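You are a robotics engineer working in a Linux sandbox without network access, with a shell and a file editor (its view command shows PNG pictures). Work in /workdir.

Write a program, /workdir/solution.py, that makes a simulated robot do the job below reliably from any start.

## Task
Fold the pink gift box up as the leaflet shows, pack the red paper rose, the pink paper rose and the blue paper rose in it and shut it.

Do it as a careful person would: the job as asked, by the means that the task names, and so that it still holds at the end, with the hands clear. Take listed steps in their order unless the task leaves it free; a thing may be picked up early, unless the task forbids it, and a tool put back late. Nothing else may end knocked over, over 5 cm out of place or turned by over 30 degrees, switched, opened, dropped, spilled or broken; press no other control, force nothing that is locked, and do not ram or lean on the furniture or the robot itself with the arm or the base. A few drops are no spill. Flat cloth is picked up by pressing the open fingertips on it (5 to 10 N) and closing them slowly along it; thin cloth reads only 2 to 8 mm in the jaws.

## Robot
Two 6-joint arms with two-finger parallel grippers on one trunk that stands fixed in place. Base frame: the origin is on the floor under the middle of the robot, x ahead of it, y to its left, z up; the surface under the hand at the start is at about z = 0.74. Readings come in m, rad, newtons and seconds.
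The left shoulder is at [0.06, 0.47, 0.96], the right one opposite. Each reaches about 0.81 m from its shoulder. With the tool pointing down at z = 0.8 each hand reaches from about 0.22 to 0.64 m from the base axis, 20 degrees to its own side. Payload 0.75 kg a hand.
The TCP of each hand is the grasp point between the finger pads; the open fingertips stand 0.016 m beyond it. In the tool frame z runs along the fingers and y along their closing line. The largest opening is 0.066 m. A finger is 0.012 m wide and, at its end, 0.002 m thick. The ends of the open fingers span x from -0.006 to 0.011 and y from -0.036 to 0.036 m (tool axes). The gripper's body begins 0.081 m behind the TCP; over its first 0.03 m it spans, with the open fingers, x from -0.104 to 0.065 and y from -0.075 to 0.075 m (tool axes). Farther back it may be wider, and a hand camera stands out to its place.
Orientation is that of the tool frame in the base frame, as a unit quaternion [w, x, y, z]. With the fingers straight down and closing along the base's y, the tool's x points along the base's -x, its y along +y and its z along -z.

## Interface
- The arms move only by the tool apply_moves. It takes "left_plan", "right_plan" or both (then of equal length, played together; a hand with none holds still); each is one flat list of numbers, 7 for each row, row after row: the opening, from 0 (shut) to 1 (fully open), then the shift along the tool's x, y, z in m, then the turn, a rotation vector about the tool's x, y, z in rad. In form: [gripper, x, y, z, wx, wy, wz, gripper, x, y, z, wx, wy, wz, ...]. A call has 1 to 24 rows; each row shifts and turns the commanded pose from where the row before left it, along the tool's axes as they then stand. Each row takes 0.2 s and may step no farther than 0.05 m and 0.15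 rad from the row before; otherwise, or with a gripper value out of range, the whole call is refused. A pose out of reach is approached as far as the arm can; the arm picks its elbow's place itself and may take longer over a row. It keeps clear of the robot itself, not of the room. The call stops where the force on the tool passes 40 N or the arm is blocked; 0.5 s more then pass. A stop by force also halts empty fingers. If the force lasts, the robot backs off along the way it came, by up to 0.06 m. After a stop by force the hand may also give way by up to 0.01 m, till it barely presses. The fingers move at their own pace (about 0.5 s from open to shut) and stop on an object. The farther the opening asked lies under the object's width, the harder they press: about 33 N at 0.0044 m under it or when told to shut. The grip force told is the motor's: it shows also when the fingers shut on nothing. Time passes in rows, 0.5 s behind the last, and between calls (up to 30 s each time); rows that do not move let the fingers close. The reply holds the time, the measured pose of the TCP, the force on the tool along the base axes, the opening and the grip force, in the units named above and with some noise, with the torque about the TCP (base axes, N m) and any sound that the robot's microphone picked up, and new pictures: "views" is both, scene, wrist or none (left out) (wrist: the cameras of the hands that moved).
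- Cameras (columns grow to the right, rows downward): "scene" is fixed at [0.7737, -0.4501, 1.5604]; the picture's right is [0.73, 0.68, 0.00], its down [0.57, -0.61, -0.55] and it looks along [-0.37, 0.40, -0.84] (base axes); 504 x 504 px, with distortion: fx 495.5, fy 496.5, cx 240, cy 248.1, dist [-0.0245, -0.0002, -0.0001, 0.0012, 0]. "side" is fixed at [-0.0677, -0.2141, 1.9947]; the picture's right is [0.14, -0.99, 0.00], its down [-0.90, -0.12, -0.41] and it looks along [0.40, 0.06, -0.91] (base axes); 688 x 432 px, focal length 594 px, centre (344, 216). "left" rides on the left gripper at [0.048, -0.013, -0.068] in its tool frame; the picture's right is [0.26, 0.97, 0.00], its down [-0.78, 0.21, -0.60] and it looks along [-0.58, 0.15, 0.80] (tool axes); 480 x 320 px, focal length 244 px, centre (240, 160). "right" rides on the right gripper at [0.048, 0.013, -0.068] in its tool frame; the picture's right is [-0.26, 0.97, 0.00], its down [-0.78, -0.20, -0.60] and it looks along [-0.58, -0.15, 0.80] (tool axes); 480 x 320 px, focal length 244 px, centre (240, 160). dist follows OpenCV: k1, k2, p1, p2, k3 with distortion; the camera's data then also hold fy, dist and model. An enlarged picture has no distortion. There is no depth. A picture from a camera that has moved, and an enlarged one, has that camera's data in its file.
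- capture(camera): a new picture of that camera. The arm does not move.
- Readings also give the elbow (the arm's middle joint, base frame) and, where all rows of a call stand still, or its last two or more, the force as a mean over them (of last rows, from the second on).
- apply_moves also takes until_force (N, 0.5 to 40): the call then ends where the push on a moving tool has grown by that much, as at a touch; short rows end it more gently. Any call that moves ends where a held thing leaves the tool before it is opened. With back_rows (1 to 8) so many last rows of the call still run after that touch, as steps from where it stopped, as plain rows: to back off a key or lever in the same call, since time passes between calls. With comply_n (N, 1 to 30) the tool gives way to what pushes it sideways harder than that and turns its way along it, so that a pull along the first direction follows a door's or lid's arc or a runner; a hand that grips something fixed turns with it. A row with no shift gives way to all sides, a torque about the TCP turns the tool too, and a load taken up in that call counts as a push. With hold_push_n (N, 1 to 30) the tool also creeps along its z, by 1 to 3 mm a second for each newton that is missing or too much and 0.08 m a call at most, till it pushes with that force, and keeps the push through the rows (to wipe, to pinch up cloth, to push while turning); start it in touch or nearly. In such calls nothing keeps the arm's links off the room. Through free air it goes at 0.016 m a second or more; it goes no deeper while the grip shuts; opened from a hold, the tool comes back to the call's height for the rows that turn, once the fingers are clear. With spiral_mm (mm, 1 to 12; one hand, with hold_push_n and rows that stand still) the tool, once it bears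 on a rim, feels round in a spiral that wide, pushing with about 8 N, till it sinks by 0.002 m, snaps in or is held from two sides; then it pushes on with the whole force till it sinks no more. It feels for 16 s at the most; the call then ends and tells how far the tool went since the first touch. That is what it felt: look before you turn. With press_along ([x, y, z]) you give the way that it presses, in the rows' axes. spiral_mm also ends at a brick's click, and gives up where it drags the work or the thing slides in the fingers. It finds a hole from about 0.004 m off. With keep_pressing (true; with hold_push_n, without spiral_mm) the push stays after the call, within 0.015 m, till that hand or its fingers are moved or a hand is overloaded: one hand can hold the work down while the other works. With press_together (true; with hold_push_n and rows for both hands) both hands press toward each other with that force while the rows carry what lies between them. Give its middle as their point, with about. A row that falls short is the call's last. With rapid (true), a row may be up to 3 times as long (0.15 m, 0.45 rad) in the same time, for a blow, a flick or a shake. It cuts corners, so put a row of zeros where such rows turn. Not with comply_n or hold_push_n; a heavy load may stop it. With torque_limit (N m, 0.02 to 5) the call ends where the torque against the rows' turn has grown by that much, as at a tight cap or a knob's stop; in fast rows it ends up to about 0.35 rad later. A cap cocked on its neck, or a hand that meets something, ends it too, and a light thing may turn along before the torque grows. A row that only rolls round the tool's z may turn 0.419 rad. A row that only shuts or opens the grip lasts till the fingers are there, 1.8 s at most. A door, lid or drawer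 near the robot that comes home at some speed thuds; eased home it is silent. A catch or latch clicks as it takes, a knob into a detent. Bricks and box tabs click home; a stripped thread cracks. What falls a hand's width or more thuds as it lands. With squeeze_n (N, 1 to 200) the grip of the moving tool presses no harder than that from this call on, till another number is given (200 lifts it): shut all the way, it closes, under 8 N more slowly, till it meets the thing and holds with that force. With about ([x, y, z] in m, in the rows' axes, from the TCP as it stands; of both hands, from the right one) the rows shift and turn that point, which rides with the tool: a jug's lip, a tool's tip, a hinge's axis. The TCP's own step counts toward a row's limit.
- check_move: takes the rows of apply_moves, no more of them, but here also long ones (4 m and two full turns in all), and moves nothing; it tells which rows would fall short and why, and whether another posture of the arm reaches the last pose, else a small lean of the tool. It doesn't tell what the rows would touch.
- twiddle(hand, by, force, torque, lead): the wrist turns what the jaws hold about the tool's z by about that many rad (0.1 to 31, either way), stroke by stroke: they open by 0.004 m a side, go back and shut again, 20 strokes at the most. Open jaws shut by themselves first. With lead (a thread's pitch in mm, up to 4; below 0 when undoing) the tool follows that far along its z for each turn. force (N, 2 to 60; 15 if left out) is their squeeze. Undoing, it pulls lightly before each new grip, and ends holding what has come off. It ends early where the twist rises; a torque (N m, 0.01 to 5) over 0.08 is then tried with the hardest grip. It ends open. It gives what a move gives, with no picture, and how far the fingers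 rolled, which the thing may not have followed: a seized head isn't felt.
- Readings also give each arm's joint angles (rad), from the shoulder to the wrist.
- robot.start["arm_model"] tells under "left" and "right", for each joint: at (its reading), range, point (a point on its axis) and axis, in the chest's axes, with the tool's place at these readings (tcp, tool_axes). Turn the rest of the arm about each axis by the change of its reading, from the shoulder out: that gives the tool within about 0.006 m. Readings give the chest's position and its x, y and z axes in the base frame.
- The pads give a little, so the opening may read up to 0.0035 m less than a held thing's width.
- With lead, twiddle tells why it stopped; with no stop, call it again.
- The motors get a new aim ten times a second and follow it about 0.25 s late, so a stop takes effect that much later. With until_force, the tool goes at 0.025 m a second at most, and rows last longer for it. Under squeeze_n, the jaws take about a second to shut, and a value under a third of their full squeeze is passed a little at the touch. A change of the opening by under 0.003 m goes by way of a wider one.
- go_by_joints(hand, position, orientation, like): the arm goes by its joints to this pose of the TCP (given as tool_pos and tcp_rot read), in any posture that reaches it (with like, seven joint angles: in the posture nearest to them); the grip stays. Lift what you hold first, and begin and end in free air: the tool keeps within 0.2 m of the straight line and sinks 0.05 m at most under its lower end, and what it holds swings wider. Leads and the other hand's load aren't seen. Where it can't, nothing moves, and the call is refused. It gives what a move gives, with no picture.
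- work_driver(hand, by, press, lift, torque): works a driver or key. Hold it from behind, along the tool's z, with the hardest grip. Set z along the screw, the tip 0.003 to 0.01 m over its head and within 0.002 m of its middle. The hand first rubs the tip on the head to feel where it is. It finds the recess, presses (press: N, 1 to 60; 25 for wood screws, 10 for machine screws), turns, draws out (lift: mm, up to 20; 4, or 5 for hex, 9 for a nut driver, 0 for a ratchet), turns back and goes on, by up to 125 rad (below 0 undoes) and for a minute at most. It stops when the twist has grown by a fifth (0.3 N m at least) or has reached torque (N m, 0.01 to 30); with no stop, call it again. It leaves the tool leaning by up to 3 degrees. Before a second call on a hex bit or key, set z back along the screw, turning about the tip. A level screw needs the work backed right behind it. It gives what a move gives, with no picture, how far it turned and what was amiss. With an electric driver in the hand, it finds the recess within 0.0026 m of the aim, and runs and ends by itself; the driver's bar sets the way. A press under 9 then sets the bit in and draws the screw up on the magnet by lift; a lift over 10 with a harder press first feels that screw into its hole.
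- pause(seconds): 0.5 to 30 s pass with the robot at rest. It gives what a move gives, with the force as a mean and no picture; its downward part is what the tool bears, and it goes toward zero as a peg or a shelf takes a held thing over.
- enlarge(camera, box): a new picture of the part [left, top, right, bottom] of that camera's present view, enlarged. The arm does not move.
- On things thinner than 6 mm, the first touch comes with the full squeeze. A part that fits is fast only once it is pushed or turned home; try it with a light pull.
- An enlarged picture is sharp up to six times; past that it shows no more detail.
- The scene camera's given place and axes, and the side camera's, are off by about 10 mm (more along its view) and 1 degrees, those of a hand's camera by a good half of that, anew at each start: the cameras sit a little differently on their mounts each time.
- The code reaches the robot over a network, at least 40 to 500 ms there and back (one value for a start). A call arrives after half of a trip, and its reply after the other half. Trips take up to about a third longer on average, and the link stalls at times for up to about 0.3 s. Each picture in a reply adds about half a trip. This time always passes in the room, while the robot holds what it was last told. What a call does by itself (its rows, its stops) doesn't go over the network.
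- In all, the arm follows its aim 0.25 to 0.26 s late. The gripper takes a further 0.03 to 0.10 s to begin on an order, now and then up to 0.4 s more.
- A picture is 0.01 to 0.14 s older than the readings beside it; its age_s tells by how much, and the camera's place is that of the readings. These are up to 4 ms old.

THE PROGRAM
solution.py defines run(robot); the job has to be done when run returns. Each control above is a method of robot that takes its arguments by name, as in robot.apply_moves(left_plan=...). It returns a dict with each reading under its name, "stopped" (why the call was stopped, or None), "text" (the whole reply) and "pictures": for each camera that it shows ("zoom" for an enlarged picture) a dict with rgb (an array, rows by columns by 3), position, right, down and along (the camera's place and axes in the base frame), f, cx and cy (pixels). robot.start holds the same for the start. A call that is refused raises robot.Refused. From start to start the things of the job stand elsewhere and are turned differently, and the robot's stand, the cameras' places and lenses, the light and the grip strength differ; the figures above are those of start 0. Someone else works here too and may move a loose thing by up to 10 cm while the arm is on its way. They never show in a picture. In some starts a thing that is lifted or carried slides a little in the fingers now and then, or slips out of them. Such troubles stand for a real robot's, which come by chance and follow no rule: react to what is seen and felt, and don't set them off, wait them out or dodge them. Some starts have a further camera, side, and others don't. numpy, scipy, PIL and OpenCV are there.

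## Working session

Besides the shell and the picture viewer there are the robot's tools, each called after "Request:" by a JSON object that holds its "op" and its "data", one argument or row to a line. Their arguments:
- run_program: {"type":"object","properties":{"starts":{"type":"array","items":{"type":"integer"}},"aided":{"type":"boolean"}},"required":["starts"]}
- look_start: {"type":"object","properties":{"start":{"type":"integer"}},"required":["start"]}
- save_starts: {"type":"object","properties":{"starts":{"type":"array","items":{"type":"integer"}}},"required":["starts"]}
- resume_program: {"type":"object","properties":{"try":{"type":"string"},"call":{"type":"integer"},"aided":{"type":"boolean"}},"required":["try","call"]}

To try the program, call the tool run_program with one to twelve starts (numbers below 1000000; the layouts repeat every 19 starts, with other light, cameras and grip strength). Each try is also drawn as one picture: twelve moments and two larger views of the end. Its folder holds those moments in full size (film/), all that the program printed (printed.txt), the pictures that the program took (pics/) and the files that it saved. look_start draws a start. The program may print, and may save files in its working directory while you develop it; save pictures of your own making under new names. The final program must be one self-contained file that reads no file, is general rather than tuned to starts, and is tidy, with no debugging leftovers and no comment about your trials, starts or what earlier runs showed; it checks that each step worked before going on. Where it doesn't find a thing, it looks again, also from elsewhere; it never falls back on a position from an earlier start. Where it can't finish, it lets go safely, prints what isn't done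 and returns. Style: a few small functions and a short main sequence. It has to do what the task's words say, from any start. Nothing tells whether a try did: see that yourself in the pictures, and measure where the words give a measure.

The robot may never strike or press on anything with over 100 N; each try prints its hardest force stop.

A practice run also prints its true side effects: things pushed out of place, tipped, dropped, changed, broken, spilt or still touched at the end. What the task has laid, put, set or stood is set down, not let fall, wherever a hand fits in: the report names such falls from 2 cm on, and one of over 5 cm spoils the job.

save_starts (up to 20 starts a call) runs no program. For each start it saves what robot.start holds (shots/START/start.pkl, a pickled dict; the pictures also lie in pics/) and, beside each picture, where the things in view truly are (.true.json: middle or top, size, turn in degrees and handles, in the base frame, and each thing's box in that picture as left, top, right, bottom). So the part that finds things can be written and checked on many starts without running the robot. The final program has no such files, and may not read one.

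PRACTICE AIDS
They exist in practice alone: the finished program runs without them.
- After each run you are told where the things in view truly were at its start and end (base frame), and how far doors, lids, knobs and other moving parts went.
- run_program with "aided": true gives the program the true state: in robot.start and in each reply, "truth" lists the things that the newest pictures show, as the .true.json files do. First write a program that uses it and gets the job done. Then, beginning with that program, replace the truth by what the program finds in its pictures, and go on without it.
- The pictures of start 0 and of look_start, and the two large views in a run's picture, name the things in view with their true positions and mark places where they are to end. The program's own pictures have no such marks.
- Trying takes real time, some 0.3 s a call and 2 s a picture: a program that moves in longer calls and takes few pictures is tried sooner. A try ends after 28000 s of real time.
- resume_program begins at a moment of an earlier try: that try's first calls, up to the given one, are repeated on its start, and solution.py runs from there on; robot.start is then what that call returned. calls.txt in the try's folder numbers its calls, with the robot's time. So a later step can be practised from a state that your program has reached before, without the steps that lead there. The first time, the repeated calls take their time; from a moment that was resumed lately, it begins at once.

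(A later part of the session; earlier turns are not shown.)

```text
truly, at the start (base frame, m): pink gift box middle [0.322, -0.073, 0.741], turned -174.0 degrees; paper rose middle [0.495, 0.063, 0.753], turned 23.0 degrees; pink gift box inside top [0.322, -0.074, 0.743], turned -174.0 degrees; paper rose middle [0.539, 0.191, 0.754], turned 166.0 degrees; paper rose middle [0.333, 0.211, 0.754], turned -55.0 degrees; glue applicator middle [0.47, 0.325, 0.804], turned -90.0 degrees; pink gift box inner wall middle [0.306, 0.074, 0.741], turned to 0.0 degrees (shut 90.0, open 0.0); fringed pompom middle [0.34, 0.35, 0.751], turned 90.0 degrees; pink gift box wall top middle [0.309, 0.05, 0.741], turned to 0.0 degrees (shut 90.0, open 0.0); pink gift box left front ear middle [0.404, 0.037, 0.741], turned to -0.0 degrees (shut 90.0, open 0.0); pink gift box right side middle [0.229, -0.082, 0.741], turned to 0.0 degrees (shut 90.0, open 0.0); pink gift box front wall middle [0.312, 0.025, 0.741], turned to -0.0 degrees (shut 90.0, open 0.0); pink gift box right front ear middle [0.219, 0.017, 0.741], turned to -0.0 degrees (shut 90.0, open 0.0); pink gift box back wall middle [0.332, -0.17, 0.741], turned to -0.0 degrees (shut 90.0, open 0.0); pink gift box right back ear middle [0.24, -0.179, 0.741], turned to 0.0 degrees (shut 90.0, open 0.0); pink gift box left side middle [0.415, -0.063, 0.741], turned to 0.0 degrees (shut 90.0, open 0.0)
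truly, at the end (base frame, m): pink gift box middle [0.298, -0.046, 0.741], turned -179.0 degrees; paper rose middle [0.28, -0.092, 0.756], turned -13.0 degrees; pink gift box inside top [0.298, -0.048, 0.743], turned -179.0 degrees; paper rose middle [0.319, -0.053, 0.757], turned 165.0 degrees; paper rose middle [0.279, -0.025, 0.757], turned -68.0 degrees; glue applicator middle [0.47, 0.325, 0.804], turned -90.0 degrees; fringed pompom middle [0.34, 0.35, 0.751], turned 90.0 degrees; dotted tin lid middle [0.425, 0.475, 0.752], turned -90.0 degrees; pink gift box wall top middle [0.296, 0.027, 0.784], turned to 91.0 degrees (shut 90.0, open 0.0); pink gift box front wall middle [0.296, 0.031, 0.763], turned to 89.3 degrees (shut 90.0, open 0.0); pink gift box left front ear middle [0.341, 0.028, 0.763], turned to 89.5 degrees (shut 90.0, open 0.0); pink gift box inner wall middle [0.296, 0.023, 0.763], turned to 88.1 degrees (shut 90.0, open 0.0); pink gift box lid flap middle [0.296, 0.019, 0.767], turned to 86.3 degrees (shut 90.0, open 0.0); pink gift box right front ear middle [0.252, 0.026, 0.763], turned to 89.6 degrees (shut 90.0, open 0.0); pink gift box back wall middle [0.299, -0.124, 0.763], turned to 87.1 degrees (shut 90.0, open 0.0); pink gift box right back ear middle [0.252, -0.121, 0.763], turned to 89.4 degrees (shut 90.0, open 0.0)
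truly, parts that move: pink gift box inner wall turns from 90 (shut) to 0 (open) degrees: 0 at the start, -0.1 to 131.4 on the way, 88.1 at the end; pink gift box wall top turns from 90 (shut) to 0 (open) degrees: 0 at the start, -0.7 to 95 on the way, 91 at the end; pink gift box left front ear turns from 90 (shut) to 0 (open) degrees: -0 at the start, -27.8 to 147.6 on the way, 89.5 at the end; pink gift box right side turns from 90 (shut) to 0 (open) degrees: 0 at the start, 0 to 158.5 on the way, 90.8 at the end; pink gift box front wall turns from 90 (shut) to 0 (open) degrees: -0 at the start, -0.2 to 90.7 on the way, 89.3 at the end; pink gift box right front ear turns from 90 (shut) to 0 (open) degrees: -0 at the start, -70.9 to 149.4 on the way, 89.6 at the end; pink gift box back wall turns from 90 (shut) to 0 (open) degrees: -0 at the start, -1.5 to 90.6 on the way, 87.1 at the end; pink gift box right back ear turns from 90 (shut) to 0 (open) degrees: 0 at the start, -70.9 to 149.1 on the way, 89.4 at the end
The box is folded, packed and shut.

start 1915: the program ran to its end; ended at 2257 s after 1088 calls; force stops 7, the hardest at 40 N; side effects: none; picture: runs/080_start1915/film.png
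truly, at the start (base frame, m): pink gift box middle [0.322, -0.097, 0.741], turned -179.0 degrees; paper rose middle [0.531, -0.081, 0.753], turned 178.0 degrees; pink gift box inside top [0.322, -0.098, 0.743], turned -179.0 degrees; paper rose middle [0.415, 0.125, 0.754], turned -132.0 degrees; paper rose middle [0.499, 0.091, 0.754], turned 45.0 degrees; glue applicator middle [0.47, 0.275, 0.804], turned -90.0 degrees; fringed pompom middle [0.34, 0.3, 0.751], turned 90.0 degrees; pink gift box inner wall middle [0.319, 0.051, 0.741], turned to 0.0 degrees (shut 90.0, open 0.0); pink gift box wall top middle [0.319, 0.026, 0.741], turned to 0.0 degrees (shut 90.0, open 0.0); pink gift box left front ear middle [0.413, 0.006, 0.741], turned to -0.0 degrees (shut 90.0, open 0.0); pink gift box front wall middle [0.32, 0.002, 0.741], turned to -0.0 degrees (shut 90.0, open 0.0); pink gift box back wall middle [0.324, -0.195, 0.741], turned to -0.0 degrees (shut 90.0, open 0.0); pink gift box left side middle [0.415, -0.095, 0.741], turned to 0.0 degrees (shut 90.0, open 0.0); pink gift box right side middle [0.229, -0.099, 0.741], turned to 0.0 degrees (shut 90.0, open 0.0); pink gift box left back ear middle [0.417, -0.192, 0.741], turned to 0.0 degrees (shut 90.0, open 0.0); pink gift box right back ear middle [0.231, -0.196, 0.741], turned to 0.0 degrees (shut 90.0, open 0.0)
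truly, at the end (base frame, m): pink gift box middle [0.305, -0.047, 0.741], turned -178.0 degrees; paper rose middle [0.286, -0.089, 0.756], turned -123.0 degrees; pink gift box inside top [0.305, -0.049, 0.743], turned -178.0 degrees; paper rose middle [0.327, -0.057, 0.757], turned -142.0 degrees; paper rose middle [0.287, -0.026, 0.757], turned 33.0 degrees; glue applicator middle [0.47, 0.275, 0.804], turned -90.0 degrees; fringed pompom middle [0.34, 0.3, 0.751], turned 90.0 degrees; dotted tin lid middle [0.425, 0.425, 0.752], turned -90.0 degrees; pink gift box wall top middle [0.303, 0.027, 0.784], turned to 91.3 degrees (shut 90.0, open 0.0); loop petal middle [0.329, 0.55, 0.751], turned -6.0 degrees; pink gift box front wall middle [0.303, 0.03, 0.763], turned to 89.3 degrees (shut 90.0, open 0.0); pink gift box left front ear middle [0.347, 0.028, 0.763], turned to 89.5 degrees (shut 90.0, open 0.0); pink gift box inner wall middle [0.303, 0.023, 0.763], turned to 87.8 degrees (shut 90.0, open 0.0); pink gift box right front ear middle [0.258, 0.025, 0.763], turned to 89.5 degrees (shut 90.0, open 0.0); pink gift box lid flap middle [0.303, 0.018, 0.765], turned to 85.8 degrees (shut 90.0, open 0.0); pink gift box back wall middle [0.307, -0.125, 0.763], turned to 87.2 degrees (shut 90.0, open 0.0)
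truly, parts that move: pink gift box inner wall turns from 90 (shut) to 0 (open) degrees: 0 at the start, 0 to 133.1 on the way, 87.8 at the end; pink gift box wall top turns from 90 (shut) to 0 (open) degrees: 0 at the start, -0.2 to 95 on the way, 91.3 at the end; pink gift box left front ear turns from 90 (shut) to 0 (open) degrees: -0 at the start, -27.8 to 146.6 on the way, 89.5 at the end; pink gift box front wall turns from 90 (shut) to 0 (open) degrees: -0 at the start, -0.2 to 90.7 on the way, 89.3 at the end; pink gift box back wall turns from 90 (shut) to 0 (open) degrees: -0 at the start, -1.3 to 90.6 on the way, 87.2 at the end; pink gift box left side turns from 90 (shut) to 0 (open) degrees: 0 at the start, 0 to 148.1 on the way, 89.5 at the end; pink gift box right side turns from 90 (shut) to 0 (open) degrees: 0 at the start, 0 to 161.9 on the way, 90.1 at the end; pink gift box left back ear turns from 90 (shut) to 0 (open) degrees: 0 at the start, -27.8 to 149.9 on the way, 89.3 at the end
The box is folded, packed and shut.

start 1918: the program ran to its end; ended at 2558 s after 1122 calls; force stops 2, the hardest at 40 N; side effects: none; picture: runs/080_start1918/film.png
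truly, at the start (base frame, m): pink gift box middle [0.408, -0.094, 0.741], turned 169.0 degrees; paper rose middle [0.405, 0.205, 0.753], turned -32.0 degrees; pink gift box inside top [0.408, -0.095, 0.743], turned 169.0 degrees; paper rose middle [0.655, 0.131, 0.754], turned -80.0 degrees; paper rose middle [0.551, 0.211, 0.754], turned -63.0 degrees; pink gift box right side middle [0.317, -0.077, 0.741], turned to 0.0 degrees (shut 90.0, open 0.0); pink gift box right front ear middle [0.335, 0.022, 0.741], turned to -0.0 degrees (shut 90.0, open 0.0); pink gift box front wall middle [0.426, 0.003, 0.741], turned to -0.0 degrees (shut 90.0, open 0.0); pink gift box right back ear middle [0.299, -0.173, 0.741], turned to 0.0 degrees (shut 90.0, open 0.0); pink gift box wall top middle [0.431, 0.027, 0.741], turned to 0.0 degrees (shut 90.0, open 0.0); pink gift box back wall middle [0.39, -0.19, 0.741], turned to -0.0 degrees (shut 90.0, open 0.0); glue applicator middle [0.52, 0.325, 0.804], turned -90.0 degrees; pink gift box inner wall middle [0.435, 0.052, 0.741], turned to 0.0 degrees (shut 90.0, open 0.0); pink gift box left side middle [0.5, -0.111, 0.741], turned to 0.0 degrees (shut 90.0, open 0.0); fringed pompom middle [0.39, 0.35, 0.751], turned 90.0 degrees; pink gift box left front ear middle [0.518, -0.012, 0.741], turned to -0.0 degrees (shut 90.0, open 0.0)
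truly, at the end (base frame, m): pink gift box middle [0.297, -0.045, 0.741], turned -179.0 degrees; paper rose middle [0.276, -0.092, 0.756], turned -45.0 degrees; pink gift box inside top [0.297, -0.046, 0.743], turned -179.0 degrees; paper rose middle [0.314, -0.056, 0.757], turned -153.0 degrees; paper rose middle [0.274, -0.025, 0.757], turned -89.0 degrees; fringed pompom middle [0.39, 0.35, 0.751], turned 90.0 degrees; glue applicator middle [0.52, 0.325, 0.804], turned -90.0 degrees; pink gift box wall top middle [0.296, 0.029, 0.785], turned to 86.5 degrees (shut 90.0, open 0.0); pink gift box front wall middle [0.296, 0.032, 0.763], turned to 89.3 degrees (shut 90.0, open 0.0); dotted tin lid middle [0.475, 0.475, 0.752], turned -90.0 degrees; pink gift box left front ear middle [0.34, 0.029, 0.763], turned to 89.6 degrees (shut 90.0, open 0.0); pink gift box inner wall middle [0.296, 0.025, 0.764], turned to 92.5 degrees (shut 90.0, open 0.0); pink gift box lid flap middle [0.296, 0.021, 0.767], turned to 86.5 degrees (shut 90.0, open 0.0); pink gift box back wall middle [0.298, -0.122, 0.763], turned to 87.1 degrees (shut 90.0, open 0.0); pink gift box right back ear middle [0.251, -0.119, 0.763], turned to 89.4 degrees (shut 90.0, open 0.0); pink gift box left back ear middle [0.344, -0.118, 0.763], turned to 89.4 degrees (shut 90.0, open 0.0)
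truly, parts that move: pink gift box right side turns from 90 (shut) to 0 (open) degrees: 0 at the start, 0 to 162.1 on the way, 90.9 at the end; pink gift box right front ear turns from 90 (shut) to 0 (open) degrees: -0 at the start, -76.4 to 149.8 on the way, 89.6 at the end; pink gift box front wall turns from 90 (shut) to 0 (open) degrees: -0 at the start, -0.3 to 90.8 on the way, 89.3 at the end; pink gift box right back ear turns from 90 (shut) to 0 (open) degrees: 0 at the start, -77 to 150.1 on the way, 89.4 at the end; pink gift box wall top turns from 90 (shut) to 0 (open) degrees: 0 at the start, -1.3 to 89.9 on the way, 86.5 at the end; pink gift box back wall turns from 90 (shut) to 0 (open) degrees: -0 at the start, -1.8 to 90.6 on the way, 87.1 at the end; pink gift box inner wall turns from 90 (shut) to 0 (open) degrees: 0 at the start, -0.1 to 136.4 on the way, 92.5 at the end; pink gift box left side turns from 90 (shut) to 0 (open) degrees: 0 at the start, 0 to 153.7 on the way, 90.6 at the end
The box is folded, packed and shut.
```

```bash
cd /workdir && cmp solution.py keep/clean_080.py && echo same && wc -l solution.py && python3 -m py_compile solution.py && echo compiled && grep -n "open(\|pickle\|truth\|imwrite\|print(" solution.py; ls runs | tail -15
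```

```text
same
1652 solution.py
compiled
1649:        print("The box is folded, packed and shut.")
1651:        print(f"Stopped because {reason}. Not done: {', '.join(step[0] for step in steps)}.")
077_start42
078_start35
079_start35
080_start1903
080_start1904
080_start1907
080_start1908
080_start1911
080_start1912
080_start1913
080_start1914
080_start1915
080_start1916
080_start1917
080_start1918
```

```bash
cd /workdir && ls runs/080_start1904 runs/080_start1918 && for d in runs/080_start*; do echo -n "$d: "; cat $d/printed.txt | tail -2; done; tail -50 solution.py
```

```text
runs/080_start1904:
calls.txt
film
film.png
pics
printed.txt
solution.py

runs/080_start1918:
calls.txt
film
film.png
pics
printed.txt
solution.py
runs/080_start1903: The box is folded, packed and shut.
runs/080_start1904: The box is folded, packed and shut.
runs/080_start1907: The box is folded, packed and shut.
runs/080_start1908: The box is folded, packed and shut.
runs/080_start1911: The box is folded, packed and shut.
runs/080_start1912: The box is folded, packed and shut.
runs/080_start1913: The box is folded, packed and shut.
runs/080_start1914: The box is folded, packed and shut.
runs/080_start1915: The box is folded, packed and shut.
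runs/080_start1916: The box is folded, packed and shut.
runs/080_start1917: The box is folded, packed and shut.
runs/080_start1918: The box is folded, packed and shut.
        with suppress(Failed, rig.robot.Refused):
            if not arm.parked:
                rig.go(hand, arm.pose, grip=min(1, arm.grip + 0.3))
                rig.go(hand, at_least(arm.pose @ frame(origin=(0, 0, -0.06)), 0.08))
    for hand in HANDS:
        with suppress(Failed, rig.robot.Refused):
            rig.park(hand)


def attempt(rig, step, *arguments, box=None):
    """Does a step. After a mishap the hands let go, the box is looked at anew and the step is taken up again."""
    for count in range(3):
        try:
            if count and box:
                observe(rig, box, "right", (0, -40), distance=360)
            return step(rig, *arguments)
        except (Failed, rig.robot.Refused) as mishap:
            reason = mishap
            release(rig)
    raise Failed(reason)


def plan(room, box):
    """The steps in the leaflet's order: what each is for, its function and its arguments."""
    return [
        ("clear the roses off the work place", clear_roses, room, box),
        ("lay the blank out", lay_out, box),
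        *((f"raise the {name}", raise_panel, box, name, SIDES_PLACE) for name in WALLS),
        *((f"fold the {end} ears", fold_ears, box, end) for end in ("back", "front")),
        ("fold and lock the front", fold_front, box),
        *((f"raise the {name}", raise_panel, box, name, WINGS_PLACE) for name in ("far wing", "near wing", "flap")),
        ("raise the back wall", raise_back_wall, box),
        ("pack the roses", pack_roses, room, box),
        ("shut the lid", shut_lid, box),
    ]


def run(robot):
    rig = Rig(robot)
    steps = [("everything",)]
    try:
        box, views = attempt(rig, find_blank)
        steps = plan(attempt(rig, survey, views), box)
        while steps:
            attempt(rig, *steps[0][1:], box=box)
            steps.pop(0)
        print("The box is folded, packed and shut.")
    except Failed as reason:
        print(f"Stopped because {reason}. Not done: {', '.join(step[0] for step in steps)}.")
    release(rig)
```

View /workdir/runs/080_start1904/film.png

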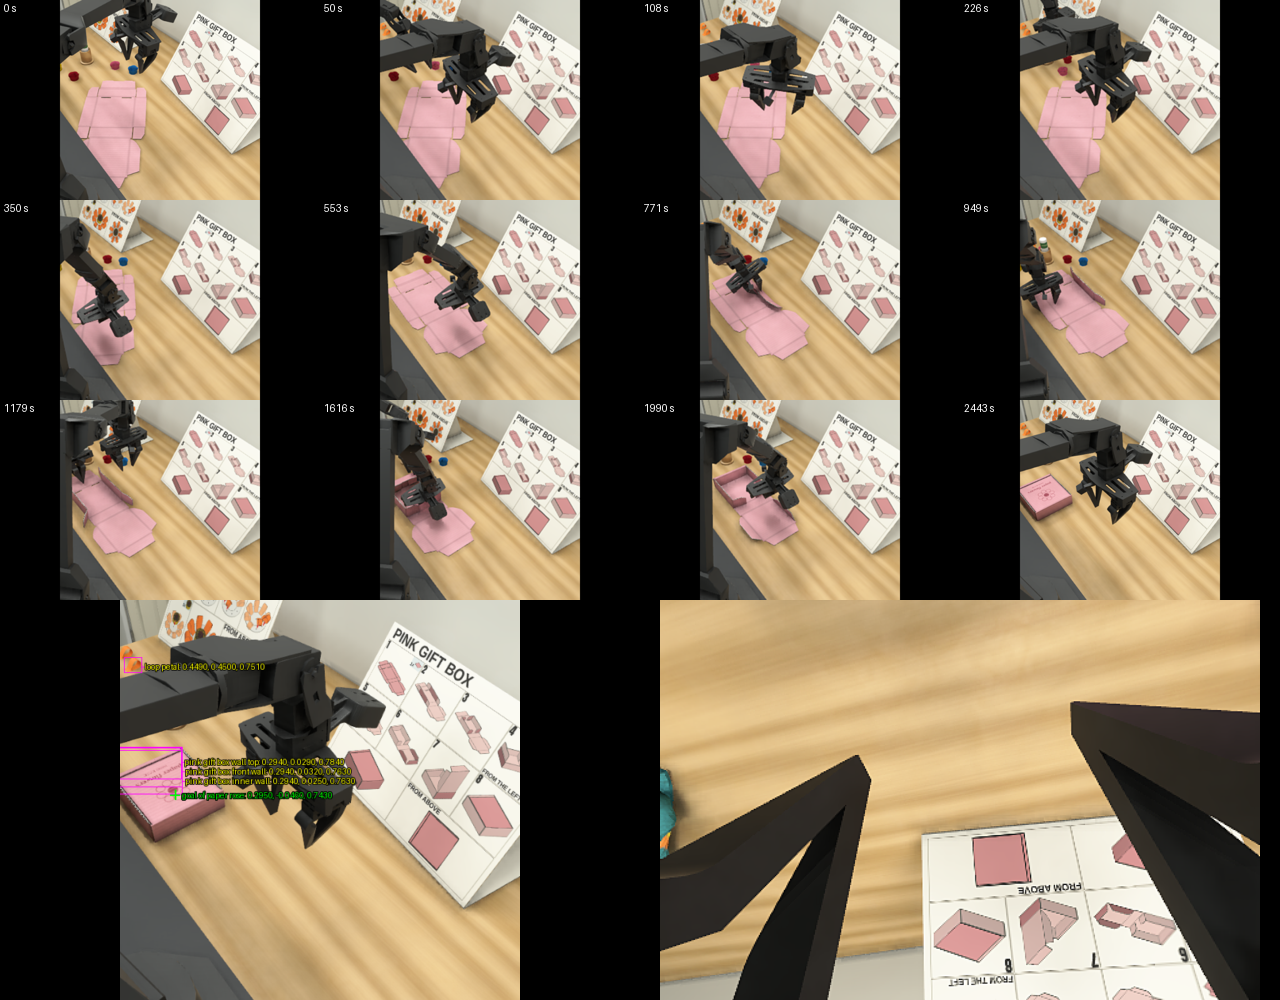

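View /workdir/runs/080_start1918/film.png

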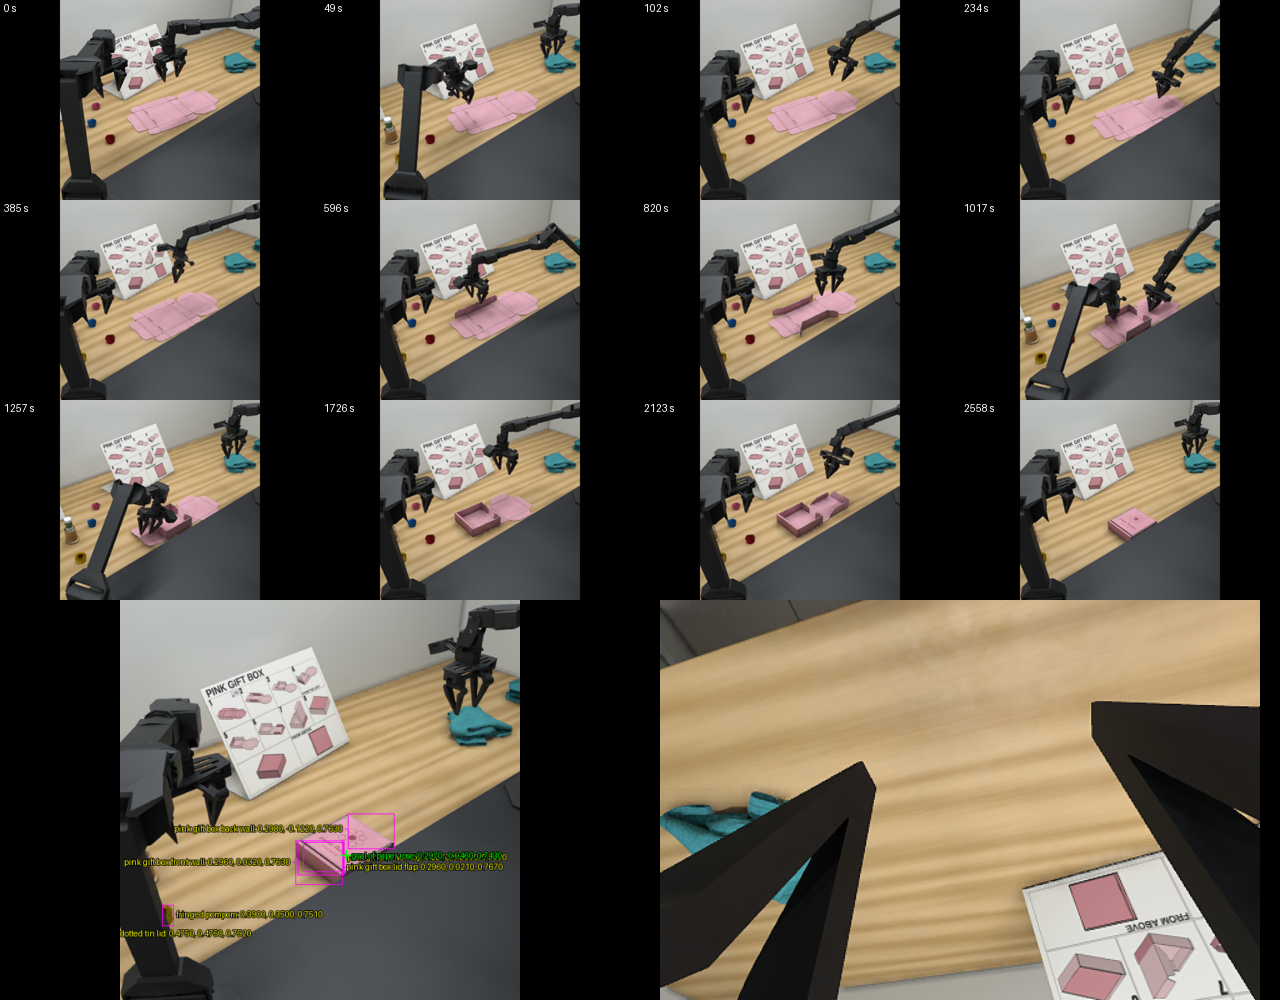

